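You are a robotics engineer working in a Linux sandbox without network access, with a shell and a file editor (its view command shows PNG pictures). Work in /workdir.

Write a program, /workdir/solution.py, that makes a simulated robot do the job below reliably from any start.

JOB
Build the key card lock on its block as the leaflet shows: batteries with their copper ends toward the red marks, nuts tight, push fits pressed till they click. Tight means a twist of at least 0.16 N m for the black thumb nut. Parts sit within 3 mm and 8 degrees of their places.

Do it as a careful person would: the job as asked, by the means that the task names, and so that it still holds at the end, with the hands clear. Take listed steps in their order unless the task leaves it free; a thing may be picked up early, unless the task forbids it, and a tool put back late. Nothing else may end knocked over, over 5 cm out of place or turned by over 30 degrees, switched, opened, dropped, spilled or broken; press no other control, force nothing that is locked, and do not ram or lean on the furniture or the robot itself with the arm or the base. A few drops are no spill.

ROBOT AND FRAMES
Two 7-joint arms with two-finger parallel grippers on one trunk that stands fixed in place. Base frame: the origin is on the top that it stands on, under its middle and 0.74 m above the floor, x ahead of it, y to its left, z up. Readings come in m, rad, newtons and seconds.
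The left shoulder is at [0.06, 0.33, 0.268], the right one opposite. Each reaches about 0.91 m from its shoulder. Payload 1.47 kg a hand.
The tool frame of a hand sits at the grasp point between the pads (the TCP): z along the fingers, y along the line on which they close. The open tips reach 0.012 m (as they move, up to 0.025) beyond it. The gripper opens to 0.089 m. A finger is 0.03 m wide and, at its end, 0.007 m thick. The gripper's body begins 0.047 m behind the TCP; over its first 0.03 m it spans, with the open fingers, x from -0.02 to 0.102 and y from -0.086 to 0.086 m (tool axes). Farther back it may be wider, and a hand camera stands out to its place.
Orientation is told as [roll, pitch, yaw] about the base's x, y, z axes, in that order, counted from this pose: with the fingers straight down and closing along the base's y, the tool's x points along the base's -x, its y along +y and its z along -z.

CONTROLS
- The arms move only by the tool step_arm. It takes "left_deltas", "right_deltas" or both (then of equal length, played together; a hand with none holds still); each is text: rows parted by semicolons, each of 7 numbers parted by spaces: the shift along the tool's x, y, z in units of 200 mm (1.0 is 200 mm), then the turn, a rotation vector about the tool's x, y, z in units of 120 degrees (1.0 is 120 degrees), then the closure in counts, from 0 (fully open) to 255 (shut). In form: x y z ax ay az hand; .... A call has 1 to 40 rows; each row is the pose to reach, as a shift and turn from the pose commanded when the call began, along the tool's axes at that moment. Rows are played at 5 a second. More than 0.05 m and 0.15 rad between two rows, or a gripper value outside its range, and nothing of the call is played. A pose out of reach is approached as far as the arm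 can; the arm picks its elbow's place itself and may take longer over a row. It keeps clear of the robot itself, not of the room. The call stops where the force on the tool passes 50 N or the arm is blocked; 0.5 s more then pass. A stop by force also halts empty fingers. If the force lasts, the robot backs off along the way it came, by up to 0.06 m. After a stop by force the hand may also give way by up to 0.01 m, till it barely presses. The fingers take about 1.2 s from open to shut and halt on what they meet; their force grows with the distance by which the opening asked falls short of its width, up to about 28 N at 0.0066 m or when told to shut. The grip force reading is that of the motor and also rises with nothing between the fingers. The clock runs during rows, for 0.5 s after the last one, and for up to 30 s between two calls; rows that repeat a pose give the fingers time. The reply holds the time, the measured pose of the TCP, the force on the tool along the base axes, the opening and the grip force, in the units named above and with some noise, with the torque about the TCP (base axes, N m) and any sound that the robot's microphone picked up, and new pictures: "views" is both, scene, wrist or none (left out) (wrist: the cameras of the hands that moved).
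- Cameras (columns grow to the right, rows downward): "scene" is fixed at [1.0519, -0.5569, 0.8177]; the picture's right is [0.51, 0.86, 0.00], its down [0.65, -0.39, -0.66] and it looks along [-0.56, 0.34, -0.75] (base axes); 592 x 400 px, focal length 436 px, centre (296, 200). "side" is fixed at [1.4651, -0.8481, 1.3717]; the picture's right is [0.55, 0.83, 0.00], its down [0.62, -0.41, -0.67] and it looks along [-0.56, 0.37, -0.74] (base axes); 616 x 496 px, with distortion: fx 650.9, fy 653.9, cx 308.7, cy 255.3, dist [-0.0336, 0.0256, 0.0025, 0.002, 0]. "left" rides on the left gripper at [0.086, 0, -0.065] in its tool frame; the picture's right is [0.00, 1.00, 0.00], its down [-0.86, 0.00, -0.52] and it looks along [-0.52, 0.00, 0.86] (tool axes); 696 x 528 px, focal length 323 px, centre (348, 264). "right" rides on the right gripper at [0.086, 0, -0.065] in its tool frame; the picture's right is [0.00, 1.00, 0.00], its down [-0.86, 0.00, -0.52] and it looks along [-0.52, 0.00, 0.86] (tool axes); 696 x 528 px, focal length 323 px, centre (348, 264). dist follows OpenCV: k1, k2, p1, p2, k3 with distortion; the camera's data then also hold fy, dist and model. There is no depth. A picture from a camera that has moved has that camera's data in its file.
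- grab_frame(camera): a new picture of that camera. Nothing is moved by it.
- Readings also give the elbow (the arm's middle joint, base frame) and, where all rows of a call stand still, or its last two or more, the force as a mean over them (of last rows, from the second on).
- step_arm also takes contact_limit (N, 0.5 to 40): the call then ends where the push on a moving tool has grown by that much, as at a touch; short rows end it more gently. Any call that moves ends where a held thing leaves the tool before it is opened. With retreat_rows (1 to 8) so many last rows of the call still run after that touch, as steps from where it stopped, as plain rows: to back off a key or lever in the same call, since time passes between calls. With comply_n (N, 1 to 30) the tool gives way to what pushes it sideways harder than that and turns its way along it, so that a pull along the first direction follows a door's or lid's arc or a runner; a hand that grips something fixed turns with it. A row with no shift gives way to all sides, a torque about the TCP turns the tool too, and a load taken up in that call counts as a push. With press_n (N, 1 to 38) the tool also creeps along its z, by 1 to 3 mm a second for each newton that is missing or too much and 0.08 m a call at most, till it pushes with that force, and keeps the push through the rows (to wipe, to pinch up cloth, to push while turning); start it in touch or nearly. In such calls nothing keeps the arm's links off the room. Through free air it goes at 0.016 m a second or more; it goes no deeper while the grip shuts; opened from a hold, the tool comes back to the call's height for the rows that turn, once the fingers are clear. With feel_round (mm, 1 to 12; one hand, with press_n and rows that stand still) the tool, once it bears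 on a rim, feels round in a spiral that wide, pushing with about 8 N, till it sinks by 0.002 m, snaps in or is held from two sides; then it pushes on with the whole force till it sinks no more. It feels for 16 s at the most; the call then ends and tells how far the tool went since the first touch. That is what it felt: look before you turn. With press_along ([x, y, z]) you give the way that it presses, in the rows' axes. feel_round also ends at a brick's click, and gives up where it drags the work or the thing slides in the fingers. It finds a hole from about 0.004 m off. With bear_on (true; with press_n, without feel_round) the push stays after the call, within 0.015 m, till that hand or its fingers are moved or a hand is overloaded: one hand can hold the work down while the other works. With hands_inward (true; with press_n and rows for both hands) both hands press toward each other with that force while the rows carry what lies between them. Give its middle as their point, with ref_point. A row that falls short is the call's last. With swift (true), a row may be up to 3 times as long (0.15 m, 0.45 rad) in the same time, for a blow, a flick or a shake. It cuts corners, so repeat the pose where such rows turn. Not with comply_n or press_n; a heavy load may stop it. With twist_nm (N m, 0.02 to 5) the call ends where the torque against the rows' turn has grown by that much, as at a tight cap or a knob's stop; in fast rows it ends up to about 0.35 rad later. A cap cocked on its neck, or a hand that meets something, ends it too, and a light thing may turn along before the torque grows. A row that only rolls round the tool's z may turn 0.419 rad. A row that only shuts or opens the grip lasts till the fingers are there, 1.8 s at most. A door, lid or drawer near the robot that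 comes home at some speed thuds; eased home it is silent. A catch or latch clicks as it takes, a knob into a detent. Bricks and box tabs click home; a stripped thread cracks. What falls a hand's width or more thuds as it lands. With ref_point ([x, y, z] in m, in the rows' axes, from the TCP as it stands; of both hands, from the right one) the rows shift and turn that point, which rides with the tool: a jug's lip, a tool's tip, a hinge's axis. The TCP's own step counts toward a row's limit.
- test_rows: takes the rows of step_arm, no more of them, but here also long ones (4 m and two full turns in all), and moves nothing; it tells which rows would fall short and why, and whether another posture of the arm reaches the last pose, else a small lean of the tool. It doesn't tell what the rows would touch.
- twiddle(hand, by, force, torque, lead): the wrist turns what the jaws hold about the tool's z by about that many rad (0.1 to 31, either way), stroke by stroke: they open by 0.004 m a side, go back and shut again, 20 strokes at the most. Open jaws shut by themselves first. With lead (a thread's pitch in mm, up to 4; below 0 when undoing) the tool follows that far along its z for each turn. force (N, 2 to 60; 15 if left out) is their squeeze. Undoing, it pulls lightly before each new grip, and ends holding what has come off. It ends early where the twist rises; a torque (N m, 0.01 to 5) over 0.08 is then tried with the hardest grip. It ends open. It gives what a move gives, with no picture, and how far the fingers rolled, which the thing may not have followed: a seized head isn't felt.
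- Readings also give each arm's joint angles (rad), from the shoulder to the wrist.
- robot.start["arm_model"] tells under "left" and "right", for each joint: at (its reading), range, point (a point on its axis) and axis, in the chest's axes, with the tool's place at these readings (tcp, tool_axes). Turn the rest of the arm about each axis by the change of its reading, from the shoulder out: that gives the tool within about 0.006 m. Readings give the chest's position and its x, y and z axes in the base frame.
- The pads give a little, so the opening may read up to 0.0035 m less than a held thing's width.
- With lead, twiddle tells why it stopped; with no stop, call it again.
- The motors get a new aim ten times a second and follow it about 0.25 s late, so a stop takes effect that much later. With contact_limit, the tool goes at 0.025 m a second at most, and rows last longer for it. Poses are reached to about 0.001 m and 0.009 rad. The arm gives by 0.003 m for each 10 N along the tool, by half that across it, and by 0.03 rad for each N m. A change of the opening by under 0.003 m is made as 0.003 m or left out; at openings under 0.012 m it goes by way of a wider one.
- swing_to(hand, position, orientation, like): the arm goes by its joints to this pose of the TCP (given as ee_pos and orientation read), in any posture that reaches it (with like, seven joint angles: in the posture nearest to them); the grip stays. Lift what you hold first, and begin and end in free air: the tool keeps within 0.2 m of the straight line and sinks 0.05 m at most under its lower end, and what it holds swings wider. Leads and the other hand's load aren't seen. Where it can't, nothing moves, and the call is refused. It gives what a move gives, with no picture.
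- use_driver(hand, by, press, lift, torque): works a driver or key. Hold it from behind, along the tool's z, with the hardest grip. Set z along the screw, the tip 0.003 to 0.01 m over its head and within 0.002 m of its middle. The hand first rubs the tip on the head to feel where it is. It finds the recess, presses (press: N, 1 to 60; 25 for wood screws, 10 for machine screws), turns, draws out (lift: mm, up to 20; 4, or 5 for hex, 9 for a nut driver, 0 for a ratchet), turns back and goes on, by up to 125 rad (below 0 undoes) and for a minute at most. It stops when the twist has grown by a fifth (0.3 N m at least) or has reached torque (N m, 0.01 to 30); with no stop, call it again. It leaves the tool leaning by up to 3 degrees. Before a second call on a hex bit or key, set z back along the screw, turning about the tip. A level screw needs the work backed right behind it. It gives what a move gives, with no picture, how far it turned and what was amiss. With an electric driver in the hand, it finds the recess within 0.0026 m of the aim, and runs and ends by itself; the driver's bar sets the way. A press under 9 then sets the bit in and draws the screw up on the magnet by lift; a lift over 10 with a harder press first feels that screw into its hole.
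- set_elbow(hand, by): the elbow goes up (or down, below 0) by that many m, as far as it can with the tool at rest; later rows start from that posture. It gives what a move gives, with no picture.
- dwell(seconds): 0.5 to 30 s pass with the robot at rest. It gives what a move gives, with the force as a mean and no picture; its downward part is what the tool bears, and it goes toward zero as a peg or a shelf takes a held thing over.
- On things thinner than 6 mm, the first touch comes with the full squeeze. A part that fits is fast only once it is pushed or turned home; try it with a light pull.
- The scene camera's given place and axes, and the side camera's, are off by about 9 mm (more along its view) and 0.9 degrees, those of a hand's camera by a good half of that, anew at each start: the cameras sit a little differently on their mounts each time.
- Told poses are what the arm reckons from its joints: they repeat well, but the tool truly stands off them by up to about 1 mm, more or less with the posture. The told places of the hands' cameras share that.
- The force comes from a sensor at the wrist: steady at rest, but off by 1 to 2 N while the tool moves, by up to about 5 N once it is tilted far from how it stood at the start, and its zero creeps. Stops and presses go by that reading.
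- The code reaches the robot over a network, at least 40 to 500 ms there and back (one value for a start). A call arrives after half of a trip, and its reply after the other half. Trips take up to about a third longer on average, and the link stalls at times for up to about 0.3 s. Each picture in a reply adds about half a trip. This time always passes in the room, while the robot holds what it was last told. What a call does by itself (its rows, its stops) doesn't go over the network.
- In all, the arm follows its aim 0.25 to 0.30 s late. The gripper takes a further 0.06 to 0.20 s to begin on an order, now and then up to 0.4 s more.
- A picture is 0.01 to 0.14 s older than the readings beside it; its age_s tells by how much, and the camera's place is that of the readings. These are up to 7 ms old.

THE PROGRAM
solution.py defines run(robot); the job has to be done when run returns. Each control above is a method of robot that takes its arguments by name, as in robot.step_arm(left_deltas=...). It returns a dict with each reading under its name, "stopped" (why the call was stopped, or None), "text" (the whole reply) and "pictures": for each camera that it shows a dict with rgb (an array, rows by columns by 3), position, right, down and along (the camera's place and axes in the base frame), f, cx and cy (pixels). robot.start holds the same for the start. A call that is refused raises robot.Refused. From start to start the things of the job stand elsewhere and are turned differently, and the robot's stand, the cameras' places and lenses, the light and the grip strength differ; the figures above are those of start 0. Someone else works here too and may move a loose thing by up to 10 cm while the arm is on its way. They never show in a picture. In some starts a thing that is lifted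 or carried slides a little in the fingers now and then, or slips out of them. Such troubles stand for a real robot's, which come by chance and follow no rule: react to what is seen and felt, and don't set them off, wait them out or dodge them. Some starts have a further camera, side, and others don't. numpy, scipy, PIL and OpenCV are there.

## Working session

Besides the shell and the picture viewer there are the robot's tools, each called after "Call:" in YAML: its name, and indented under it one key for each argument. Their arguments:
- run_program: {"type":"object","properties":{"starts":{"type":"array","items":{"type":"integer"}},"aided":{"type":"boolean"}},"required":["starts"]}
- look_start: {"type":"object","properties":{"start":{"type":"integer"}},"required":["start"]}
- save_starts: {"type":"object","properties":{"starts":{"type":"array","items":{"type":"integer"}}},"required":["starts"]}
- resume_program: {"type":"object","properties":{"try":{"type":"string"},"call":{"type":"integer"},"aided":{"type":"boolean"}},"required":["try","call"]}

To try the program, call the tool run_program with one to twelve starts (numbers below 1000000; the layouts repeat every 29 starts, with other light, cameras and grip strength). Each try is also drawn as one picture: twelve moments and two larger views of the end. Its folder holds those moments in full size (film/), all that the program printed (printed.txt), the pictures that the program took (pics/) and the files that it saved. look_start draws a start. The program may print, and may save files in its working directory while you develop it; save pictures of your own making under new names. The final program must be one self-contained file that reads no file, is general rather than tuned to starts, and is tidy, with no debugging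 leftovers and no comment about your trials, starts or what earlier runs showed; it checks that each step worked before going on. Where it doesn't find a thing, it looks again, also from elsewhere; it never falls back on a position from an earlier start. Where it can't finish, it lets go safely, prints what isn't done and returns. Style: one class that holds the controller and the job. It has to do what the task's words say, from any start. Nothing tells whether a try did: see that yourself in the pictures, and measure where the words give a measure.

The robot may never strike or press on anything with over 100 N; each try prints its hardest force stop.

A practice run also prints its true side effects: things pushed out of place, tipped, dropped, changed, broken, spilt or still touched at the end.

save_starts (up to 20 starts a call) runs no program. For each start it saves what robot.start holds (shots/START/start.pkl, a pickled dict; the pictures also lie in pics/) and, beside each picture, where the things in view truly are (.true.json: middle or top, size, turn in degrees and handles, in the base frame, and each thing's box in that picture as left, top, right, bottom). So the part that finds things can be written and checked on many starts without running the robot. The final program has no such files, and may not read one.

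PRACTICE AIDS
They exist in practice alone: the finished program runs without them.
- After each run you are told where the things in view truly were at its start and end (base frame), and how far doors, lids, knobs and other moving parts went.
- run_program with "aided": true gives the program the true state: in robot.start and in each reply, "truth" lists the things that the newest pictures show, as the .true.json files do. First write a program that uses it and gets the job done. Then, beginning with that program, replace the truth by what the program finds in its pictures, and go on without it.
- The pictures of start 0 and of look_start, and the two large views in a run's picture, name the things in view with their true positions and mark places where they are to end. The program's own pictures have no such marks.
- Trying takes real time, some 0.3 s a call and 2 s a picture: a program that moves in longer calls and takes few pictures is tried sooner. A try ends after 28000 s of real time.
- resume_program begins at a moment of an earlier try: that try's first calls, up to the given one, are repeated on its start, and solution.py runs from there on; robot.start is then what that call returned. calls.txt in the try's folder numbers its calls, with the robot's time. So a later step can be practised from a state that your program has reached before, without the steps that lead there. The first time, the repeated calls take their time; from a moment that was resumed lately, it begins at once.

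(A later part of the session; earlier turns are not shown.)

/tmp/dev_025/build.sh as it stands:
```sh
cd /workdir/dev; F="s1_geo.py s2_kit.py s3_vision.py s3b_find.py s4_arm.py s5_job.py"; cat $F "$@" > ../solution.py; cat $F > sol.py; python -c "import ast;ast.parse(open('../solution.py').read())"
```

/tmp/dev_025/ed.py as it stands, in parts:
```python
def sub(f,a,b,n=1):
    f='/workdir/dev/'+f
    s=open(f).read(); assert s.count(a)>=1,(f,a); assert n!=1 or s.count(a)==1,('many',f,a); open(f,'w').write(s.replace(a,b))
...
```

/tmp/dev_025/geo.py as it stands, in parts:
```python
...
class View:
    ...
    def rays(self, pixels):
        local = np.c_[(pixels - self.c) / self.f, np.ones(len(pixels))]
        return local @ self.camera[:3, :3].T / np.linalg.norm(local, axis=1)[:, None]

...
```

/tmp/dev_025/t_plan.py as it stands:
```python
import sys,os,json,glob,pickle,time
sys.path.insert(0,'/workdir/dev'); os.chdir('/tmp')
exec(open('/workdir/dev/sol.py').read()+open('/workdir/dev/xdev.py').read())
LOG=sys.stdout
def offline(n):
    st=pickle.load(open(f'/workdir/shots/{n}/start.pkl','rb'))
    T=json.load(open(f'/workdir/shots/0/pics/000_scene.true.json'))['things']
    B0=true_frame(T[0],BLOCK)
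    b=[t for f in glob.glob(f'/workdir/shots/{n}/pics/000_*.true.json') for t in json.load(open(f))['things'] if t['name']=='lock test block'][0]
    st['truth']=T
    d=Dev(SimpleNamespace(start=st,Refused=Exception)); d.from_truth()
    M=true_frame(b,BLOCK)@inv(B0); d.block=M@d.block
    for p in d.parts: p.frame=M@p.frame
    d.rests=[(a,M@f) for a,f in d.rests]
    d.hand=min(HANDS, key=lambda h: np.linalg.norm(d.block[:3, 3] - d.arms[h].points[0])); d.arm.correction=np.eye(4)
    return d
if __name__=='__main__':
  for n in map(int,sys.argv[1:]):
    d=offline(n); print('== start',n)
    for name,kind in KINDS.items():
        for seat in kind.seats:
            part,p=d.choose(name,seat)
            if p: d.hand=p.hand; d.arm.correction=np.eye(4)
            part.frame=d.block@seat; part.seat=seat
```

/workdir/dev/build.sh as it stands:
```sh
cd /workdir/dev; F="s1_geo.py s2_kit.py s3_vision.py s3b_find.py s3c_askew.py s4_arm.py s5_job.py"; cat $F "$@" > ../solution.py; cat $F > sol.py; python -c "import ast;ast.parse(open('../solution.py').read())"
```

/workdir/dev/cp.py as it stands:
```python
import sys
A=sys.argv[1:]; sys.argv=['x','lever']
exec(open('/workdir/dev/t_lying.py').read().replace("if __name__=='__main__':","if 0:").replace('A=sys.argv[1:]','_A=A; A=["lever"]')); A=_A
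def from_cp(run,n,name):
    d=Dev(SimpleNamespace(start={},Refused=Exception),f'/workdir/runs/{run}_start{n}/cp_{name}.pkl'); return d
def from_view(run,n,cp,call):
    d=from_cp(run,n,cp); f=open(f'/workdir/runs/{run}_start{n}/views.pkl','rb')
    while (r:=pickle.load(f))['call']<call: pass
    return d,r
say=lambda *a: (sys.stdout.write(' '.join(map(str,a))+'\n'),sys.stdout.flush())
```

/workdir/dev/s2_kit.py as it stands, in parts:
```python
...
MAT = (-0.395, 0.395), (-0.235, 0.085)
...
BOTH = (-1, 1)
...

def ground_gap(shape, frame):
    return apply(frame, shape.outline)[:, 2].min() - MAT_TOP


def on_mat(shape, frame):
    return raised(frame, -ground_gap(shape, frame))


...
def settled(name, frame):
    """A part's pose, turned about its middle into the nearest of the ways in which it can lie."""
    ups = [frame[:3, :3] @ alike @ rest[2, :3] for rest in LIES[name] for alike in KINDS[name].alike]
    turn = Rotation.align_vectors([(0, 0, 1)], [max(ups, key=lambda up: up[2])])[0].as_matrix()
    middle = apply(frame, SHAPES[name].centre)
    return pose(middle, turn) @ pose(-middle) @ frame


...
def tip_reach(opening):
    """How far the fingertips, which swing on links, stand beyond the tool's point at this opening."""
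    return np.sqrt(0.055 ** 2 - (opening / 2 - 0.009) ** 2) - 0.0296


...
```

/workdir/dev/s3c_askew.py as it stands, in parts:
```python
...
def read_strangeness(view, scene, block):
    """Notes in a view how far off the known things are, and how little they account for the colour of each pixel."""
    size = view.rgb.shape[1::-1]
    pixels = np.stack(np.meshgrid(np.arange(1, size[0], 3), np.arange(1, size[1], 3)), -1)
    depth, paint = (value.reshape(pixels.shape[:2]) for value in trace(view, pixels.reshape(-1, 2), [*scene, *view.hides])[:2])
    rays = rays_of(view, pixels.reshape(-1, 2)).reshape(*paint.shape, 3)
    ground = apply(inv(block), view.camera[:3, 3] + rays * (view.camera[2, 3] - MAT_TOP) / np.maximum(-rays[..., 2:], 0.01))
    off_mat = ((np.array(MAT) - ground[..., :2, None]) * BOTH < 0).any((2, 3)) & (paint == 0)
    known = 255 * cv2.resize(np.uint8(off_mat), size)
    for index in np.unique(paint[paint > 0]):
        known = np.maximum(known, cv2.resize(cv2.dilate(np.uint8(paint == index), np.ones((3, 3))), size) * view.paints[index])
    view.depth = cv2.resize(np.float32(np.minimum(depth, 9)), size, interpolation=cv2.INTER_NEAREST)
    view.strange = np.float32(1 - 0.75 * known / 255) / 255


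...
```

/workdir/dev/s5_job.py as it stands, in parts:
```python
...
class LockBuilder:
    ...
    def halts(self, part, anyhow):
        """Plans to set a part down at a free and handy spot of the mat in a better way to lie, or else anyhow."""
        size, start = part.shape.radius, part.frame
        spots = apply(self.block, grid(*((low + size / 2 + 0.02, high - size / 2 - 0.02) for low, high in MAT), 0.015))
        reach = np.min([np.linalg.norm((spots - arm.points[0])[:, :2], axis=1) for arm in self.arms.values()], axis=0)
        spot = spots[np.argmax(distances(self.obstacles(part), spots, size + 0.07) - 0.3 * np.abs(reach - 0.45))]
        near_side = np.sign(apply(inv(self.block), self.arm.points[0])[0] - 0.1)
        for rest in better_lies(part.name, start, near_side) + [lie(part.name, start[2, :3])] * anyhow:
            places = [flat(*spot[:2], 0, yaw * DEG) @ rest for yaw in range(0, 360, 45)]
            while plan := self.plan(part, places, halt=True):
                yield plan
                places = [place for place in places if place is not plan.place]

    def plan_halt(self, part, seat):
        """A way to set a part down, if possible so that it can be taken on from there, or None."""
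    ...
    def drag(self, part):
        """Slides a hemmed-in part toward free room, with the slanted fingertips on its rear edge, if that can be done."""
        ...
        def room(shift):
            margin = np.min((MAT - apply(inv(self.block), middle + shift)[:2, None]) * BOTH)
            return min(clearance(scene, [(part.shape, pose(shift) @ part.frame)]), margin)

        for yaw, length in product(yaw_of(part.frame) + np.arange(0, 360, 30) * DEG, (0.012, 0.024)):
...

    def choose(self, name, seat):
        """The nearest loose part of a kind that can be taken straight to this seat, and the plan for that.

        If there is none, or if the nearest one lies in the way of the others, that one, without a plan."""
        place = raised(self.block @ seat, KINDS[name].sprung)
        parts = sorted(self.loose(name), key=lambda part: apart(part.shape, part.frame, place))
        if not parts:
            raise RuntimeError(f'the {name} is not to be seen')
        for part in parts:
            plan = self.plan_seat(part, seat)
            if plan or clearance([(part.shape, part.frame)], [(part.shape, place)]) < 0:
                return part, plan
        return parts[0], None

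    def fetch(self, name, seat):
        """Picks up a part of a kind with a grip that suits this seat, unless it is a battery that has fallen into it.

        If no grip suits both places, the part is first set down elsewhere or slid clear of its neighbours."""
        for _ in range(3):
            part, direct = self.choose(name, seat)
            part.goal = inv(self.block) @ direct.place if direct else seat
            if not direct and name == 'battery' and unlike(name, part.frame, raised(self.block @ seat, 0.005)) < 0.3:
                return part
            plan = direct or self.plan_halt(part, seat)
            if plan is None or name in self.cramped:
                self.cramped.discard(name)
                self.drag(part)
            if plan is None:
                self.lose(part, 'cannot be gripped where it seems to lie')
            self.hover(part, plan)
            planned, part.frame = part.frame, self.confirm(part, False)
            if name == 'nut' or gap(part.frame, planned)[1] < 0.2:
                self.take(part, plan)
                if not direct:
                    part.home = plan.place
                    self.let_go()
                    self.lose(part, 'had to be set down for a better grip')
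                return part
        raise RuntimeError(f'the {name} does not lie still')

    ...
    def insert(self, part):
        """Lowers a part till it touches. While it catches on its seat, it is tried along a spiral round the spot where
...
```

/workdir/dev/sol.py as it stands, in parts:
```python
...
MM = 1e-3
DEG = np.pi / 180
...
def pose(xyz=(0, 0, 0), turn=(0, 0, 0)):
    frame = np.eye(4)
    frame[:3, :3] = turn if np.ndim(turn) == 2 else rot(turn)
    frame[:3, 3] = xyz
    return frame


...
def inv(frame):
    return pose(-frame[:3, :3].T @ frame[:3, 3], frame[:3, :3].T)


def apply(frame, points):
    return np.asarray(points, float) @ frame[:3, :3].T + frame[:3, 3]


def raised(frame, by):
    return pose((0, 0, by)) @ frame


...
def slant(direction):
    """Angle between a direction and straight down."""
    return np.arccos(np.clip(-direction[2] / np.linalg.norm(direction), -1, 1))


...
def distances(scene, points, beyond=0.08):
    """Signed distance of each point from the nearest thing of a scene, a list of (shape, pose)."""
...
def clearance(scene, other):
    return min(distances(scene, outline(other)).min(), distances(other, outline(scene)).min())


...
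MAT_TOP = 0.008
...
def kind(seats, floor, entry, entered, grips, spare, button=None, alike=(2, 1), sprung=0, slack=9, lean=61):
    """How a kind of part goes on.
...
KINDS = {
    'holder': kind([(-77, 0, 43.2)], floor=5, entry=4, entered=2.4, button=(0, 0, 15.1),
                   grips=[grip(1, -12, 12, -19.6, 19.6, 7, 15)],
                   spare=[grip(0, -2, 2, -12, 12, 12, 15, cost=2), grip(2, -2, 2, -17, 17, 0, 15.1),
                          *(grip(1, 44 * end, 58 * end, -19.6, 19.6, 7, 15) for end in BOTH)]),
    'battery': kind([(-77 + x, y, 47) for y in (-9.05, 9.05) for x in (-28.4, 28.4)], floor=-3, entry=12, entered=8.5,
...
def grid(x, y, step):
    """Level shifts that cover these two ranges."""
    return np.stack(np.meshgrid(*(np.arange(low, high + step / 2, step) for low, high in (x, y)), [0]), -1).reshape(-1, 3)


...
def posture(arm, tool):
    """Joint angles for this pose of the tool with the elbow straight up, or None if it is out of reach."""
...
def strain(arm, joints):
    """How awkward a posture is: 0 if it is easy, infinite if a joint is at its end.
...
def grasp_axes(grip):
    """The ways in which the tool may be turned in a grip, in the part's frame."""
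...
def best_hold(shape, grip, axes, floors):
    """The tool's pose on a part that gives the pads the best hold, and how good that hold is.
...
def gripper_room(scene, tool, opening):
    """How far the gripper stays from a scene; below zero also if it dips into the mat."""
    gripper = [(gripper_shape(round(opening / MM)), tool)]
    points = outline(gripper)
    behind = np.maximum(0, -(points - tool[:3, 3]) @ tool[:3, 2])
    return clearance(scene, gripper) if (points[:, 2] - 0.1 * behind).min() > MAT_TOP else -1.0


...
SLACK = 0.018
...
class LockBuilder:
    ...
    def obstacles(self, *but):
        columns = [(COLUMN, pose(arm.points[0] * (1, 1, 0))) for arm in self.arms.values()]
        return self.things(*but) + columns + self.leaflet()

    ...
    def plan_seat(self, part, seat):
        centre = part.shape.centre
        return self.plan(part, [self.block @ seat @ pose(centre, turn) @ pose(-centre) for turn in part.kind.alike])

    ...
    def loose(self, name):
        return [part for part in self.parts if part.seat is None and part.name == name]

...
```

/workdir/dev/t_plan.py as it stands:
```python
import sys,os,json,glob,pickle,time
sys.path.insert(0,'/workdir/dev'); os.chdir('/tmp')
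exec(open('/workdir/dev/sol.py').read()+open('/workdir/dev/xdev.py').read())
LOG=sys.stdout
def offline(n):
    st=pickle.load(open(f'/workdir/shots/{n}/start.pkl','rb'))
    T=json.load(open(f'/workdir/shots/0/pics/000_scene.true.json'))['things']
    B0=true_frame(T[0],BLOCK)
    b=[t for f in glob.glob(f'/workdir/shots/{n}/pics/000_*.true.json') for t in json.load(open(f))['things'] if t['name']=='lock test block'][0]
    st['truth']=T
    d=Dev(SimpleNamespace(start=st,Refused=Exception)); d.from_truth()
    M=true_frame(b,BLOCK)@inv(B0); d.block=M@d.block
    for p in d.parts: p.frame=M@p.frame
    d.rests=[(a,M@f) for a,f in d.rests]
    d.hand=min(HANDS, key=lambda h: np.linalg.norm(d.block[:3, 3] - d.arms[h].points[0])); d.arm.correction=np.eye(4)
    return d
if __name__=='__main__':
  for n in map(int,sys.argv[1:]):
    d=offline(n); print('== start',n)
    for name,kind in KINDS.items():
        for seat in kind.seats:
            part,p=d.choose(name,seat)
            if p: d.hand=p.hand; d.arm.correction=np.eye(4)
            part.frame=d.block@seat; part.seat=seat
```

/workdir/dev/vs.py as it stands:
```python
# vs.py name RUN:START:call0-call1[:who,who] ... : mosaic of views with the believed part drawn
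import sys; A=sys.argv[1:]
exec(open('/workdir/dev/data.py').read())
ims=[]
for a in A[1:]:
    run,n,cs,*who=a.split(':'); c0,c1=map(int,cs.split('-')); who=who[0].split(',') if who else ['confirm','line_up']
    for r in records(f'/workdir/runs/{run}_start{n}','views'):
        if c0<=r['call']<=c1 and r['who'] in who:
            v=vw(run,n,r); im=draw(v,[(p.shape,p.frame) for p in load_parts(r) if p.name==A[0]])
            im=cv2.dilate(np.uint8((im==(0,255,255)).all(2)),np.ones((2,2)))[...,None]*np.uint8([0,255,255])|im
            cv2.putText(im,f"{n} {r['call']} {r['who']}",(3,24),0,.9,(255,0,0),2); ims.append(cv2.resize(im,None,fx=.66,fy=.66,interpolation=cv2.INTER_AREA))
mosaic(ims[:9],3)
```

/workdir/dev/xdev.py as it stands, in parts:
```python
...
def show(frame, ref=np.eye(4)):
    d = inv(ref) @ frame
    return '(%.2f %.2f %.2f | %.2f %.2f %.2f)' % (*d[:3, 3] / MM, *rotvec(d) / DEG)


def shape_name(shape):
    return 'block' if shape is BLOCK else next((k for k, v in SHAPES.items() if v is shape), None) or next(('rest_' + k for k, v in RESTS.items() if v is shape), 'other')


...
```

```bash
cd /workdir && cat > /tmp/t1.py <<'EOF'
exec(open('/workdir/dev/cp.py').read())
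d=from_cp('030',149,'250_lever'); part=d.loose('lever')[0]; say(show(part.frame,d.block), part.frame[:3,3])
arm=d.arms['right']; scene=d.obstacles(part)
for gi,grip in enumerate(part.kind.grips+part.kind.spare):
  for axes in grasp_axes(grip):
    z=part.frame[:3,:3]@axes[:,2]
    if slant(z)>75*DEG or z[0]<0.2: continue
    grasp,q=best_hold(part.shape,grip,axes,[(part.frame,MAT_TOP+0.0025)])
    if grasp is None: say(gi,'lean %.0f'%(slant(z)/DEG),'no hold'); continue
    t=part.frame@grasp; j=posture(arm,t)
    say(gi,'lean %.0f cam %+.0f q %.2f'%(slant(z)/DEG,np.sign(t[2,0]),q),'strain %.1f up %.1f'%(strain(arm,j),strain(arm,posture(arm,raised(t,0.06)))),'room %.1f %.1f'%(gripper_room(scene,t,grip.width)/MM,gripper_room(scene,t,grip.width+SLACK)/MM),j, np.linalg.norm((t[:3,3]-arm.points[0])[:2]).round(3))
EOF
python3 /tmp/t1.py | grep -v "^1 "
```

```text
(363.87 -38.35 11.91 | 10.27 -89.51 8.46) [ 0.92 -0.1   0.02]
0 lean 75 no hold
0 lean 60 no hold
0 lean 60 no hold
0 lean 61 no hold
0 lean 63 no hold
0 lean 65 no hold
0 lean 67 no hold
0 lean 70 no hold
0 lean 73 no hold
0 lean 74 no hold
0 lean 71 no hold
0 lean 68 no hold
0 lean 66 no hold
0 lean 64 no hold
0 lean 62 no hold
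0 lean 61 no hold
0 lean 60 no hold
0 lean 45 no hold
0 lean 46 no hold
0 lean 47 no hold
0 lean 50 no hold
0 lean 53 no hold
0 lean 57 no hold
0 lean 61 no hold
0 lean 73 no hold
0 lean 68 no hold
0 lean 63 no hold
0 lean 59 no hold
0 lean 55 no hold
0 lean 52 no hold
0 lean 49 no hold
0 lean 47 no hold
0 lean 45 no hold
0 lean 30 no hold
0 lean 31 no hold
0 lean 34 no hold
0 lean 38 no hold
0 lean 42 no hold
0 lean 70 no hold
0 lean 63 no hold
0 lean 57 no hold
0 lean 51 no hold
0 lean 46 no hold
0 lean 41 no hold
0 lean 36 no hold
0 lean 33 no hold
0 lean 31 no hold
0 lean 15 cam +1 q 1.00 strain inf up inf room 27.7 26.8 None 0.858
0 lean 74 no hold
0 lean 67 no hold
0 lean 60 cam -1 q 0.13 strain inf up inf room -1000.0 -1000.0 None 0.857
0 lean 53 cam -1 q 0.11 strain inf up inf room -1000.0 -1000.0 None 0.857
0 lean 46 cam -1 q 0.10 strain inf up inf room -1000.0 -1000.0 None 0.856
0 lean 39 cam -1 q 0.12 strain inf up inf room 25.6 24.3 None 0.856
0 lean 32 cam -1 q 0.16 strain inf up inf room 23.8 22.4 None 0.857
0 lean 26 cam -1 q 0.17 strain inf up inf room 25.7 24.2 None 0.857
0 lean 20 cam -1 q 0.26 strain inf up inf room 29.9 28.3 None 0.857
0 lean 16 cam -1 q 0.59 strain inf up inf room 29.5 27.8 None 0.858
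0 lean 74 no hold
0 lean 66 no hold
0 lean 59 no hold
0 lean 51 cam -1 q 0.49 strain inf up inf room -1000.0 -1000.0 None 0.863
0 lean 44 cam -1 q 0.47 strain inf up inf room -1000.0 -1000.0 None 0.863
0 lean 74 no hold
0 lean 75 no hold
0 lean 73 no hold
0 lean 70 no hold
0 lean 67 no hold
0 lean 65 no hold
0 lean 63 no hold
0 lean 61 no hold
0 lean 60 no hold
0 lean 60 no hold
0 lean 60 no hold
0 lean 61 no hold
0 lean 62 no hold
0 lean 64 no hold
0 lean 66 no hold
0 lean 68 no hold
0 lean 71 no hold
0 lean 74 no hold
0 lean 61 no hold
0 lean 57 no hold
0 lean 53 no hold
0 lean 50 no hold
0 lean 47 no hold
0 lean 46 no hold
0 lean 45 no hold
0 lean 45 no hold
0 lean 47 no hold
0 lean 49 no hold
0 lean 52 no hold
0 lean 55 no hold
0 lean 59 no hold
0 lean 63 no hold
0 lean 68 no hold
0 lean 73 no hold
0 lean 42 no hold
0 lean 38 no hold
0 lean 34 no hold
0 lean 31 no hold
0 lean 30 no hold
0 lean 31 no hold
0 lean 33 no hold
0 lean 36 no hold
0 lean 41 no hold
0 lean 46 no hold
0 lean 51 no hold
0 lean 57 no hold
0 lean 63 no hold
0 lean 70 no hold
0 lean 15 cam -1 q 1.00 strain inf up inf room 27.7 26.8 None 0.858
0 lean 16 cam +1 q 0.59 strain inf up inf room 29.5 27.8 None 0.858
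0 lean 20 cam +1 q 0.26 strain inf up inf room 29.9 28.3 None 0.857
0 lean 26 cam +1 q 0.17 strain inf up inf room 25.7 24.2 None 0.857
0 lean 32 cam +1 q 0.16 strain inf up inf room 23.8 22.4 None 0.857
0 lean 39 cam +1 q 0.12 strain inf up inf room 25.6 24.3 None 0.856
0 lean 46 cam +1 q 0.10 strain inf up inf room 26.7 25.5 None 0.856
0 lean 53 cam +1 q 0.11 strain inf up inf room 26.5 25.2 None 0.857
0 lean 60 cam +1 q 0.13 strain inf up inf room 29.4 28.0 None 0.857
0 lean 67 no hold
0 lean 74 no hold
0 lean 44 cam +1 q 0.47 strain inf up inf room 23.9 22.6 None 0.863
0 lean 51 cam +1 q 0.49 strain inf up inf room 22.4 21.2 None 0.863
0 lean 59 no hold
0 lean 66 no hold
0 lean 74 no hold
0 lean 74 no hold
2 lean 68 cam -1 q 1.00 strain inf up inf room -1000.0 -1000.0 None 0.875
2 lean 60 cam -1 q 0.95 strain inf up inf room -1000.0 -1000.0 None 0.875
2 lean 53 cam -1 q 0.92 strain inf up 1.2 room -1000.0 -1000.0 None 0.877
2 lean 45 cam -1 q 0.91 strain inf up inf room -1000.0 -1000.0 None 0.879
2 lean 38 cam -1 q 0.92 strain inf up inf room 21.4 21.4 None 0.881
2 lean 30 cam -1 q 0.97 strain inf up inf room 25.6 25.6 None 0.883
2 lean 23 cam -1 q 1.00 strain inf up inf room 36.0 34.5 None 0.883
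2 lean 15 cam -1 q 1.00 strain inf up inf room 37.8 36.5 None 0.881
2 lean 15 cam +1 q 1.00 strain inf up inf room 37.8 36.5 None 0.881
2 lean 23 cam +1 q 1.00 strain inf up inf room 36.0 34.5 None 0.883
2 lean 30 cam +1 q 0.97 strain inf up inf room 32.6 30.8 None 0.883
2 lean 38 cam +1 q 0.92 strain inf up inf room 28.6 26.3 None 0.881
2 lean 45 cam +1 q 0.91 strain inf up inf room 24.5 21.6 None 0.879
2 lean 53 cam +1 q 0.92 strain inf up 0.9 room 19.3 16.5 None 0.877
2 lean 60 cam +1 q 0.95 strain inf up inf room 16.0 11.0 None 0.875
2 lean 68 cam +1 q 1.00 strain inf up inf room 12.8 5.4 None 0.875
```

```bash
cd /workdir && cat dev/s3b_find.py; python3 dev/vs.py battery 030:148:610-720:look_at
```

```text
# ---------------------------------------------------------------- finding things by their colours

def tint(rgb):
    """Brightness, redness and blueness, on scales on which a change of the light only adds to them."""
    return (np.log(rgb + 20) @ np.array([[1 / 3, 1, 0], [1 / 3, -1, -1], [1 / 3, 0, 1]])).astype(np.float32)


def mat_tint(view, block):
    """The tint of the mat, which tells what the light is like. Till the block is found, the mat is taken to be the
    greenest of the pale areas."""
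    if block is not None:
        pixels = project(view, apply(block, grid(*MAT, 0.005)))
        pixels = pixels[sample(view.clear, pixels) > 0.9]
        if len(pixels) > 30:
            return np.median(tint(sample(view.rgb, pixels)), axis=0)
    areas = tint(cv2.medianBlur(view.rgb.astype(np.uint8), 15)[::4, ::4].reshape(-1, 3).astype(float))
    areas = areas[(np.abs(areas - (4.8, 0, -0.15)) < (0.8, 0.2, 0.25)).all(1)]
    if len(areas) < 100:
        return tint(FACING_UP[0])
    mat = np.median(areas[np.argsort(areas @ (0, 2, 1))[:len(areas) // 15]], axis=0)
    for _ in range(2):
        mat = np.median(areas[np.argsort(np.linalg.norm((areas - mat)[:, 1:], axis=1))[:len(areas) // 5]], axis=0)
    return mat


def paint_maps(view, block):
    """How likely (0 to 255) each pixel is to show each paint and not the ground, which is pale and smooth."""
    seen = tint(cv2.GaussianBlur(view.rgb, (0, 0), 0.7)) - mat_tint(view, block)
    soft = cv2.GaussianBlur(seen, (0, 0), 1.2)
    rough = cv2.morphologyEx(soft, cv2.MORPH_GRADIENT, np.ones((5, 5))) @ np.float32([1, 2, 2])
    bare = (np.abs(soft - (-0.2, 0.04, 0)) < (0.75, 0.12, 0.2)).all(2) & (rough < 0.18)
    _, labels, stats, _ = cv2.connectedComponentsWithStats(cv2.morphologyEx(np.uint8(bare), cv2.MORPH_OPEN, np.ones((9, 9))))
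    bare = np.float32((labels > 0) & (stats[labels, cv2.CC_STAT_AREA] > 2500))[..., None]
    sums = np.dstack([soft * bare, bare])
    sums = cv2.GaussianBlur(sums, (0, 0), 3) + 0.01 * cv2.GaussianBlur(sums, (0, 0), 15)
    ground = sums[..., :3] / (sums[..., 3:] + 1e-5)

    def nearness(wanted, sigma):
        return 1 / (1 + np.square(np.square(seen - np.float32(wanted)) @ np.float32(1 / sigma ** 2) / 5))

    def painted(colour, shine):
        wanted = tint(colour) - tint(FACING_UP[0])
        hue = np.abs(wanted) * (0, 0.2, 0.3) + 0.12 * np.abs(wanted[1:]).sum() * np.array([0, 1, 1])
        return nearness(wanted, (0.25 * shine ** 0.5, 0.02, 0.03) + hue)

    raised_off = 1 - nearness(ground, np.array([0.08, 0.03, 0.04]))
    return np.array([np.uint8(255 * np.maximum(painted(up, shine), painted(side, shine)) * raised_off)
                     for up, side, shine in zip(FACING_UP, FACING_SIDE, SHINE)])


def uncovered(view, scene):
    """1 at the pixels that show neither a thing of the scene nor the gripper, else 0."""
    height, width = view.rgb.shape[:2]
    pixels = np.stack(np.meshgrid(np.arange(1.5, width, 4), np.arange(1.5, height, 4)), -1)
    free = trace(view, pixels.reshape(-1, 2), [*scene, *view.hides])[3].reshape(pixels.shape[:2]) < 0
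    return cv2.resize(cv2.erode(free.astype(np.float32), np.ones((2, 2))), (width, height))


def likeness(views, shape, frame, shifts=np.zeros((1, 3))):
    """How well each paint of a shape shows where it should and not next to that, with frame moved by each shift."""
    pad = np.array([1, 1, 0]) * (0.004 + 0.04 * shape.radius)
    cloud = np.random.default_rng(0).uniform(shape.low - pad, shape.high + pad, (220, 3))
    agreed, seen = np.zeros(len(shifts)), np.full(len(shifts), 0.1)
    for view in views:
        eye = apply(inv(frame), view.camera[:3, 3])
        rays = (cloud - eye) / np.linalg.norm(cloud - eye, axis=1)[:, None]
        depth, which, _ = cast(shape, eye, rays)
        hit = np.isfinite(depth)
        points = np.where(hit[:, None], eye + rays * np.where(hit, depth, 0)[:, None], cloud)
        paint = np.where(hit, shape.paint[which], 0)
        beside, group = paint[np.where(hit & (paint != paint[:, None]), rays @ rays.T, -1).argmax(1)], hit * (which + 1)
        weight = (np.bincount(group)[group] + 6.0) ** -0.6
        own, other = (part / max(part.sum(), 1e-9) for part in (weight * hit, weight * (beside != paint) * (beside > 0)))
        pixels = np.rint(project(view, apply(frame, points)[:, None] + shifts)).astype(int)
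        inside = in_picture(view, pixels, 0)
        columns, rows = np.moveaxis(pixels * inside[..., None], -1, 0)
        clear = view.clear[rows, columns] * inside
        agreed += own @ (view.paints[paint[:, None], rows, columns] * clear)
        agreed -= other @ (view.paints[beside[:, None], rows, columns] * clear)
        seen += own @ clear
    return agreed / seen / 255


def best_views(views, points, count=3):
    """The views that show these points most clearly and steeply."""
    middle = points.mean(0)
    merits = [sample(view.clear, project(view, points)).mean() * np.cos(slant(middle - view.camera[:3, 3]))
              / np.sqrt(pixel_size(view, middle)) for view in views]
    return [views[k] for k in np.argsort(merits)[::-1][:count] if merits[k] >= 0.5 * max(merits)]


def likely_spots(views, shape, spots):
    """Those of the spots for a shape's biggest solid round which the views show its paints."""
    paints, width, shown, seen = list(set(shape.paint)), 0.7 * (shape.high - shape.low)[:2].min(), 0, 0.2
    for view in views:
        pixels = project(view, spots)
        clear, size = sample(view.clear, pixels), int(width / pixel_size(view, spots.mean(0))) + 1
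        shown = shown + clear * sample(cv2.blur(view.paints[paints].max(0), (size, size)), pixels)
        seen = seen + clear
    return spots[shown > 90 * seen]


def read_colours(views, scene, block):
    for view in views:
        view.clear = uncovered(view, scene)
        if view.paints is None:
            view.paints = paint_maps(view, block)


def judge(views, shape, frame, others, span, turn):
    """Refines a rough pose, and scores it by the edges and the colours that it explains."""
    frame = seek(views[0], shape, frame, others, span, turn)
    about = pose(apply(frame, shape.centre))
    frame = fit(views, shape, frame, others, about=about, windows=(4, 2.5, 1.5, 1)).frame
    fits = [fit([view], shape, frame, others, (MM, MM, 0, 0, 0, 0.03), about, (1.5, 1)) for view in views]
    weights = [sum(edges.weight.sum() for edges in found.matched) + 1e-9 for found in fits]
    share = np.average([found.share for found in fits], weights=weights)
    return SimpleNamespace(frame=frame, share=share, score=share + likeness(views, shape, frame)[0])


def search(views, shape, lie, area, others, count, alike=1):
    """The best matches of a shape that lies so, in any turn, the best first.

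    The area is a frame with a range along its x and y. alike counts the turns in which the shape looks the same."""
    if not views:
        return []
    step, core = max(0.0025, 0.06 * shape.radius), apply(lie, shape.mid[shape.half.prod(1).argmax()])
    lie = pose(-core * (1, 1, 0)) @ lie
    spots = likely_spots(views, shape, apply(area[0], grid(*area[1:], step)) * (1, 1, 0) + core * (0, 0, 1))
    spots = spots[distances(others, spots) > 0.002]
    tiles, found = np.unique(np.floor(spots / max(0.1, shape.radius * 2)), axis=0, return_inverse=True)[1].ravel(), []
    for tile in np.unique(tiles):
        middle = spots[tiles == tile].mean(0)
        shifts = spots[tiles == tile] - middle
        near = best_views(views, middle + (shifts[:, None] + grid((-1, 1), (-1, 1), 1) * shape.radius / 2).reshape(-1, 3))
        for turn in np.linspace(0, 2 * np.pi / alike, int(np.pi / alike * shape.radius / step) + 1, endpoint=False):
            frame = flat(*middle[:2], 0, turn) @ lie
            colour = likeness(near, shape, frame, shifts)
            good = np.flatnonzero(colour > max(0.15, 0.6 * colour.max()))
            matched = [visible_edges(view, shape, frame, [], most=80, hidden=False) for view in near if len(good)]
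            scores = [edge_scores(edges, frame, shifts[good], 0.6 * step / pixel_size(edges.view, middle))
                      for edges in matched if len(edges.points) > 12]
            if scores:
                on, seen = np.sum(scores, axis=0)
                score = colour[good] + on / (seen + 3)
                found += [(score[k], pose(shifts[good[k]]) @ frame, near) for k in np.argsort(-score)[:12]]
    rough = []
    for _, frame, near in sorted(found, key=lambda entry: -entry[0]):
        if len(rough) < count and all(apart(shape, frame, other) > 0.4 * shape.radius or gap(frame, other)[1] > 1.2
                                      for other, _ in rough):
            rough.append((frame, near))
    matches = [judge(near, shape, frame, others, 0.2 * shape.radius, step / shape.radius) for frame, near in rough]
    return sorted(matches, key=lambda match: -match.score)


def apart(shape, frame, other):
    return np.linalg.norm(apply(frame, shape.centre) - apply(other, shape.centre))


def around(point, reach):
    return pose(point), (-reach, reach), (-reach, reach)
```

View /tmp/m.png

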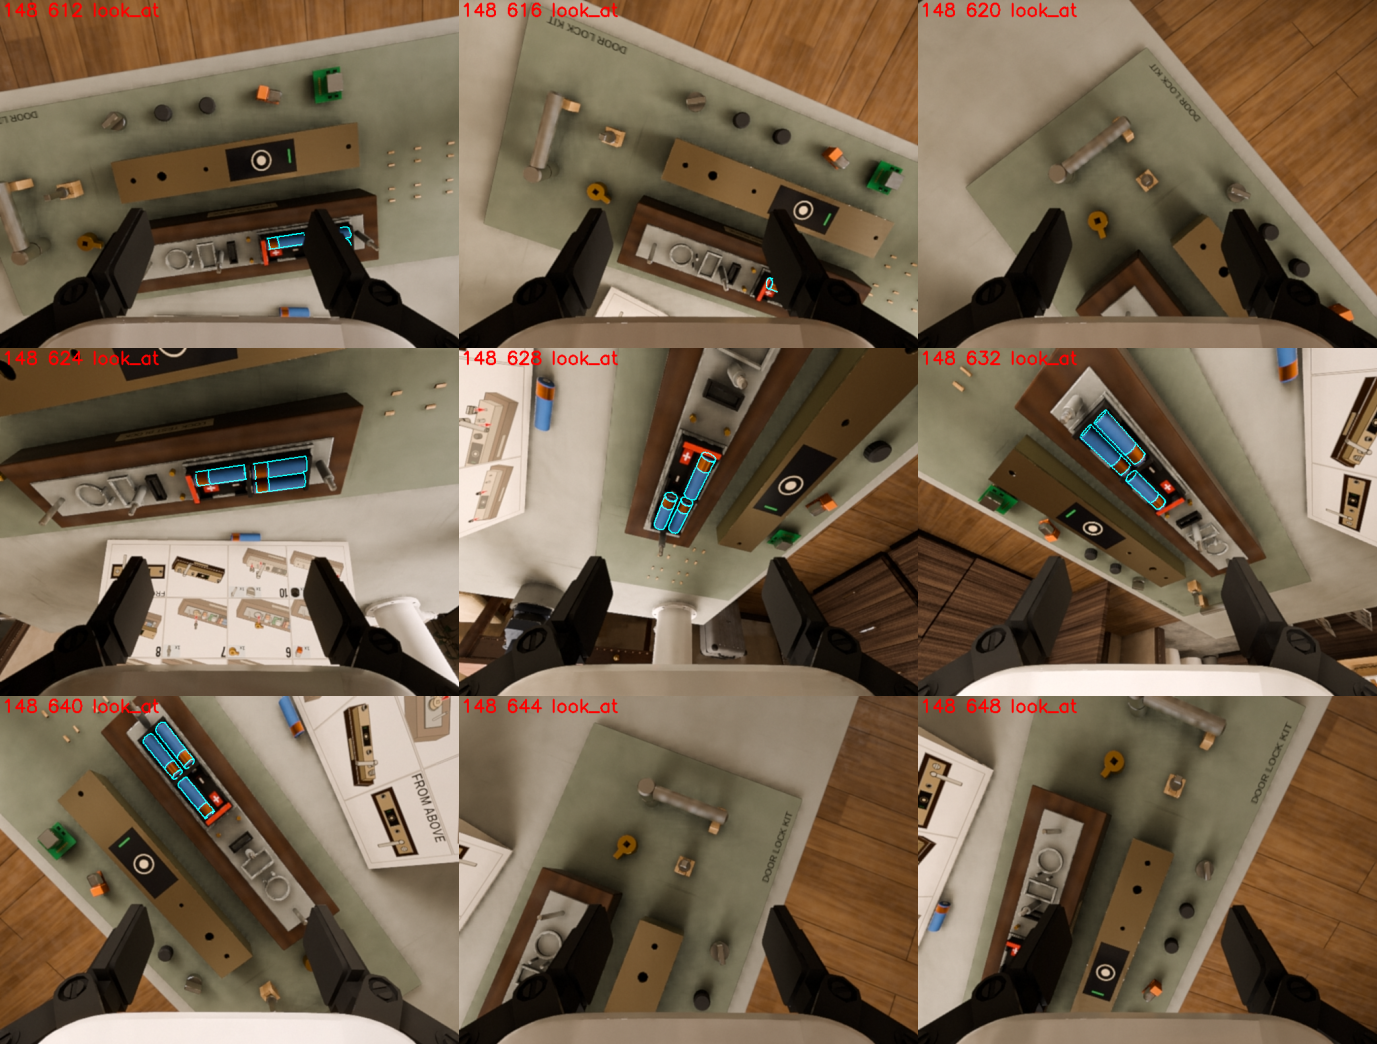

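```bash
cd /workdir && grep -c "PLAN none" runs/025_start*/dev.txt | tr '\n' ' '; grep "PLAN.*battery" runs/025_start103/dev.txt runs/030_start146/dev.txt | cut -c1-150; python3 dev/t_plan.py 0 1 3 9 20 22 | grep -e == -e battery | cut -c1-120
```

```text
runs/025_start103/dev.txt:0 runs/025_start104/dev.txt:0 runs/025_start105/dev.txt:0 runs/025_start106/dev.txt:0 runs/025_start107/dev.txt:0 runs/025_start108/dev.txt:0 runs/025_start110/dev.txt:0 runs/025_start112/dev.txt:0 runs/025_start114/dev.txt:0 runs/025_start115/dev.txt:0 runs/025_start103/dev.txt:PLAN battery right cost 1.63 lean 0/0 x-axis [1. 0. 0.] tip [ 0.   -0.    4.25] slack 18 0.5 s at 129 s
runs/025_start103/dev.txt:PLAN battery right cost 0.79 lean 8/7 x-axis [ 0.99 -0.   -0.13] tip [-4.36 -0.    4.55] slack 18 0.6 s at 167 s
runs/025_start103/dev.txt:PLAN battery right cost 4.12 lean 22/27 x-axis [-0.92  0.1   0.37] tip [-5.64  0.    9.07] slack 18 1.5 s at 201 s
runs/025_start103/dev.txt:PLAN battery right cost 5.69 lean 23/27 x-axis [0.92 0.1  0.37] tip [5.64 0.   9.07] slack 18 1.2 s at 243 s
runs/030_start146/dev.txt:PLAN battery right cost 1.54 lean 0/0 x-axis [1. 0. 0.] tip [ 0.   -0.    4.25] slack 18 0.6 s at 140 s
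runs/030_start146/dev.txt:PLAN none battery
runs/030_start146/dev.txt:PLAN none battery
runs/030_start146/dev.txt:PLAN battery right cost 2.22 lean 15/15 x-axis [ 0.97 -0.   -0.26] tip [-7.41 -0.    6.4 ] slack 18 0.8 s at 217 s
runs/030_start146/dev.txt:PLAN none battery
runs/030_start146/dev.txt:PLAN none battery
runs/030_start146/dev.txt:PLAN battery right cost 2.87 lean 15/15 x-axis [0.97 0.   0.26] tip [ 7.41 -0.    6.4 ] slack 18 1.1 s at 267 s
runs/030_start146/dev.txt:PLAN none battery
runs/030_start146/dev.txt:PLAN none battery
runs/030_start146/dev.txt:PLAN battery right cost 2.42 lean 16/21 x-axis [ 0.97 -0.07  0.25] tip [ 6.51 -0.96  6.45] slack 18 2.3 s at 352 s
runs/030_start146/dev.txt:PLAN none battery
runs/030_start146/dev.txt:PLAN none battery
runs/030_start146/dev.txt:PLAN none battery
runs/030_start146/dev.txt:PLAN battery right cost 5.20 lean 7/7 x-axis [-0.58  0.81  0.13] tip [ 0.    5.65 16.06] slack 18 4.1 s at 406 s
runs/030_start146/dev.txt:PLAN battery right cost 2.12 lean 0/15 x-axis [ 1. -0.  0.] tip [ 0.   -3.01 10.01] slack 18 0.9 s at 406 s
runs/030_start146/dev.txt:PLAN battery right cost 1.19 lean 0/15 x-axis [ 1. -0.  0.] tip [ 0.   -0.    4.25] slack 18 0.8 s at 498 s
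runs/030_start146/dev.txt:PLAN battery right cost 1.19 lean 0/15 x-axis [1. 0. 0.] tip [ 0. -0.  3.] slack 18 0.9 s at 584 s
runs/030_start146/dev.txt:PLAN battery right cost 2.35 lean 0/15 x-axis [ 1. -0. -0.] tip [ 0.   -1.25  9.17] slack 18 1.1 s at 630 s
runs/030_start146/dev.txt:PLAN battery right cost 2.25 lean 0/15 x-axis [1. 0. 0.] tip [ 0.   -2.41  7.65] slack 18 1.4 s at 704 s
== start 0
PLAN battery right cost 1.48 lean 0/0 x-axis [ 1. -0.  0.] tip [ 0.   -0.    4.25] slack 18 0.6 s at 0 s
PLAN battery right cost 0.50 lean 0/0 x-axis [ 1. -0.  0.] tip [ 0.   -0.    4.25] slack 18 0.5 s at 0 s
PLAN battery right cost 1.22 lean 0/15 x-axis [ 1. -0.  0.] tip [ 0.   -0.    4.25] slack 18 0.9 s at 0 s
PLAN battery right cost 2.92 lean 8/17 x-axis [0.99 0.03 0.13] tip [ 6.27 -0.    5.3 ] slack 18 1.2 s at 0 s
== start 1
PLAN battery right cost 1.55 lean 0/0 x-axis [1. 0. 0.] tip [ 0.   -0.    4.25] slack 18 0.6 s at 0 s
PLAN battery right cost 0.67 lean 0/0 x-axis [1. 0. 0.] tip [ 0.   -0.    4.25] slack 18 0.5 s at 0 s
PLAN battery right cost 3.33 lean 15/21 x-axis [-0.97  0.07  0.25] tip [-7.15  0.    7.36] slack 18 1.6 s at 0 s
PLAN battery right cost 4.14 lean 15/21 x-axis [0.97 0.07 0.25] tip [7.15 0.   7.36] slack 18 1.6 s at 0 s
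== start 3
PLAN battery right cost 1.53 lean 0/0 x-axis [1. 0. 0.] tip [ 0.   -0.    4.25] slack 18 0.6 s at 0 s
PLAN battery right cost 0.60 lean 0/0 x-axis [1. 0. 0.] tip [ 0.   -0.    4.25] slack 18 0.5 s at 0 s
PLAN battery right cost 2.09 lean 8/17 x-axis [ 0.99 -0.03 -0.13] tip [-6.27 -0.    5.3 ] slack 18 1.3 s at 0 s
PLAN battery right cost 4.53 lean 15/21 x-axis [-0.97 -0.07 -0.25] tip [7.15 0.   7.36] slack 18 1.5 s at 0 s
== start 9
PLAN battery right cost 1.19 lean 0/0 x-axis [ 1. -0.  0.] tip [ 0.   -0.    4.25] slack 18 0.5 s at 0 s
PLAN battery right cost 0.25 lean 0/0 x-axis [ 1. -0.  0.] tip [ 0.   -0.    4.25] slack 18 0.4 s at 0 s
PLAN battery right cost 0.77 lean 0/15 x-axis [ 1. -0.  0.] tip [ 0.   -0.    4.25] slack 18 1.1 s at 0 s
PLAN battery right cost 1.63 lean 0/15 x-axis [ 1. -0.  0.] tip [ 0.   -0.    4.25] slack 18 1.0 s at 0 s
== start 20
PLAN battery right cost 1.19 lean 0/0 x-axis [ 1. -0.  0.] tip [ 0.   -0.    4.25] slack 18 0.6 s at 0 s
PLAN battery right cost 0.25 lean 0/0 x-axis [ 1. -0.  0.] tip [ 0.   -0.    4.25] slack 18 0.4 s at 0 s
PLAN battery right cost 0.86 lean 0/15 x-axis [ 1. -0.  0.] tip [ 0.   -0.    4.25] slack 18 1.2 s at 0 s
PLAN battery right cost 1.72 lean 0/15 x-axis [-1. -0. -0.] tip [0.   0.   4.25] slack 18 1.2 s at 0 s
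== start 22
PLAN battery left cost 2.27 lean 8/17 x-axis [0.99 0.03 0.13] tip [ 4.36 -0.    4.55] slack 18 0.8 s at 0 s
PLAN battery left cost 0.40 lean 7/7 x-axis [-0.99 -0.    0.13] tip [-4.36  0.    4.55] slack 18 0.4 s at 0 s
PLAN battery left cost 3.88 lean 22/27 x-axis [-0.92  0.1   0.37] tip [-5.64  0.    9.07] slack 18 0.8 s at 0 s
PLAN battery left cost 4.88 lean 23/27 x-axis [0.92 0.1  0.37] tip [5.64 0.   9.07] slack 18 0.7 s at 0 s
```

```bash
cd /workdir && ls runs/030_start146/cp_* | tr '\n' ' ' | sed 's/runs.030_start146.//g'; cat > /tmp/t1.py <<'EOF'
exec(open('/workdir/dev/cp.py').read())
import glob
cps=sorted((int(f.split('cp_')[1].split('_')[0]) for f in glob.glob('/workdir/runs/030_start146/cp_*battery*')))
d=from_cp('030',146,f'{cps[2]}_battery')
for p in d.parts: say(p.name,show(p.frame,d.block),p.seat is not None)
for r,f in d.rests: say('rest',shape_name(r),show(f,d.block))
say(show(d.block))
seat=KINDS['battery'].seats[1]
for p in d.loose('battery'):
    pl=d.plan_seat(p,seat); say(show(p.frame),pl and pl.cost)
EOF
python3 /tmp/t1.py
```

```text
cp_126_battery.pkl cp_151_battery.pkl cp_208_battery.pkl cp_233_battery.pkl cp_292_battery.pkl cp_345_battery.pkl cp_370_battery.pkl cp_424_battery.pkl cp_450_reader.pkl cp_46_holder.pkl cp_505_reader.pkl cp_529_motor.pkl cp_584_motor.pkl cp_71_battery.pkl cover (-0.19 -117.23 -0.11 | -0.00 0.01 0.03) False
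holder (-77.63 -0.04 43.20 | 0.00 -0.00 -0.07) True
lever (319.80 -34.90 -0.20 | -0.00 0.01 -0.03) False
battery (-330.19 -83.57 -0.03 | 0.02 0.00 179.97) False
battery (-245.11 -83.50 -0.05 | -0.00 0.01 0.25) False
battery (-105.85 -9.05 47.00 | 0.00 -0.00 -0.08) True
reader (-138.98 -199.98 -0.07 | -0.00 0.01 0.23) False
motor (-60.49 -200.25 -0.09 | 0.01 0.01 69.55) False
follower (244.76 -30.11 -0.18 | -0.01 0.01 -19.98) False
nut (86.58 -200.29 -0.13 | -0.00 0.01 -5.21) False
nut (24.50 -200.32 -0.12 | -0.00 0.02 9.79) False
turn (154.74 -200.32 -0.15 | 0.00 0.02 30.40) False
spindle (244.75 -115.12 -0.18 | 0.01 0.01 89.84) False
battery (-234.30 -63.26 11.81 | 21.16 -159.77 -66.18) False
rest rest_lever (319.80 -34.90 -0.20 | -0.00 0.01 -0.03)
rest rest_battery (-330.19 -83.57 -0.03 | 0.02 0.00 179.97)
rest rest_battery (-245.38 -28.60 -0.05 | 0.02 0.00 179.87)
rest rest_battery (-245.11 -83.50 -0.05 | -0.00 0.01 0.25)
rest rest_battery (-329.96 -28.64 -0.03 | -0.00 0.01 0.10)
rest rest_reader (-138.98 -199.98 -0.07 | -0.00 0.01 0.23)
rest rest_spindle (244.75 -115.12 -0.18 | 0.01 0.01 89.84)
(525.91 -95.58 8.12 | 0.00 -0.01 9.38)
(213.75 -231.83 8.00 | -0.00 -0.00 -170.65) 2.868272912767379
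(297.68 -217.91 8.00 | 0.00 0.00 9.63) None
(305.05 -196.17 19.87 | 33.54 -154.63 -64.05) None
```

```bash
cd /workdir && python3 - <<'EOF'
import sys; sys.path.insert(0,'dev')
from ed import *
sub('s2_kit.py','''def ground_gap(shape, frame):''','''def margin(block, points):
    """How far these points lie inside the mat's edge."""
    return ((MAT - apply(inv(block), points)[..., :2, None]) * BOTH).min((-2, -1))


def ground_gap(shape, frame):''')
sub('s3c_askew.py','''    ground = apply(inv(block), view.camera[:3, 3] + rays * (view.camera[2, 3] - MAT_TOP) / np.maximum(-rays[..., 2:], 0.01))
    off_mat = ((np.array(MAT) - ground[..., :2, None]) * BOTH < 0).any((2, 3)) & (paint == 0)
    known = 255 * cv2.resize(np.uint8(off_mat), size)
''','''    ground = view.camera[:3, 3] + rays * (view.camera[2, 3] - MAT_TOP) / np.maximum(-rays[..., 2:], 0.01)
    known = 255 * cv2.resize(np.uint8((margin(block, ground) < 0) & (paint == 0)), size)
''')
sub('s5_job.py','''        spots = apply(self.block, grid(*((low + size / 2 + 0.02, high - size / 2 - 0.02) for low, high in MAT), 0.015))
        reach = np.min([np.linalg.norm((spots - arm.points[0])[:, :2], axis=1) for arm in self.arms.values()], axis=0)
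        spot = spots[np.argmax(distances(self.obstacles(part), spots, size + 0.07) - 0.3 * np.abs(reach - 0.45))]
''','''        spots = apply(self.block, grid(*MAT, 0.015))
        room = np.minimum(distances(self.obstacles(part), spots, size + 0.07), margin(self.block, spots))
        reach = np.min([np.linalg.norm((spots - arm.points[0])[:, :2], axis=1) for arm in self.arms.values()], axis=0)
        spot = spots[np.argmax(room - 0.3 * np.maximum(0.07, np.abs(reach - 0.45)))]
''')
sub('s5_job.py','''            margin = np.min((MAT - apply(inv(self.block), middle + shift)[:2, None]) * BOTH)
            return min(clearance(scene, [(part.shape, pose(shift) @ part.frame)]), margin)
''','''            return min(clearance(scene, [(part.shape, pose(shift) @ part.frame)]), margin(self.block, middle + shift))
''')
sub('s5_job.py','''                self.cramped.discard(name)
                self.drag(part)
''','''                self.make_room(part)
''')
sub('s5_job.py','''    def choose(self, name, seat):''','''    def make_room(self, part):
        """Slides a part clear of its neighbours, or else one of them away from it."""
        self.cramped.discard(part.name)
        for other in sorted(self.parts, key=lambda other: other is not part):
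            if other.seat is None and clearance([(part.shape, part.frame)], [(other.shape, other.frame)]) < 0.015:
                self.drag(other)

    def choose(self, name, seat):''')
EOF
sh dev/build.sh; cat > /tmp/t1.py <<'EOF'
exec(open('/workdir/dev/cp.py').read())
for n,cp,name in ((145,'787_motor','motor'),(147,'180_spindle','spindle'),(147,'125_spindle','spindle'),(146,'292_battery','battery')):
    d=from_cp('030',n,cp); part=d.loose(name)[0]
    d.touch=lambda t,*a:say('   touch at',show(t@pose((0,0,tip_reach(0))),d.block)); d.press=d.move=lambda *a,**k:None
    for k in range(4):
        p=d.plan_seat(part,part.kind.seats[2 if name=='battery' else 0])
        if p: say(n,'direct'); break
        p=d.plan_halt(part,part.kind.seats[2 if name=='battery' else 0])
        if p: say(n,'halt at',show(p.place,d.block)); part.frame=on_mat(part.shape,settled(name,p.place)); continue
        before=list(d.parts)
        try: d.make_room(part); say(n,'no drag'); break
        except RuntimeError as e: say(n,e,[show(q.frame,d.block) for q in before if all(q is not r for r in d.parts)]); d.parts=before
EOF
python3 /tmp/t1.py
```

```text
   touch at (-44.70 -92.61 41.27 | 38.96 145.59 -10.46)
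145 the cover had to be slid clear ['(20.00 -129.92 0.18 | -0.00 0.04 0.03)']
145 halt at (-215.72 -164.96 9.51 | -34.94 2.63 -7.98)
145 direct
147 halt at (-253.30 25.81 8.32 | 42.54 88.81 72.56)
147 direct
147 halt at (-213.65 53.98 8.26 | 85.84 -31.86 -31.88)
147 direct
146 direct
```

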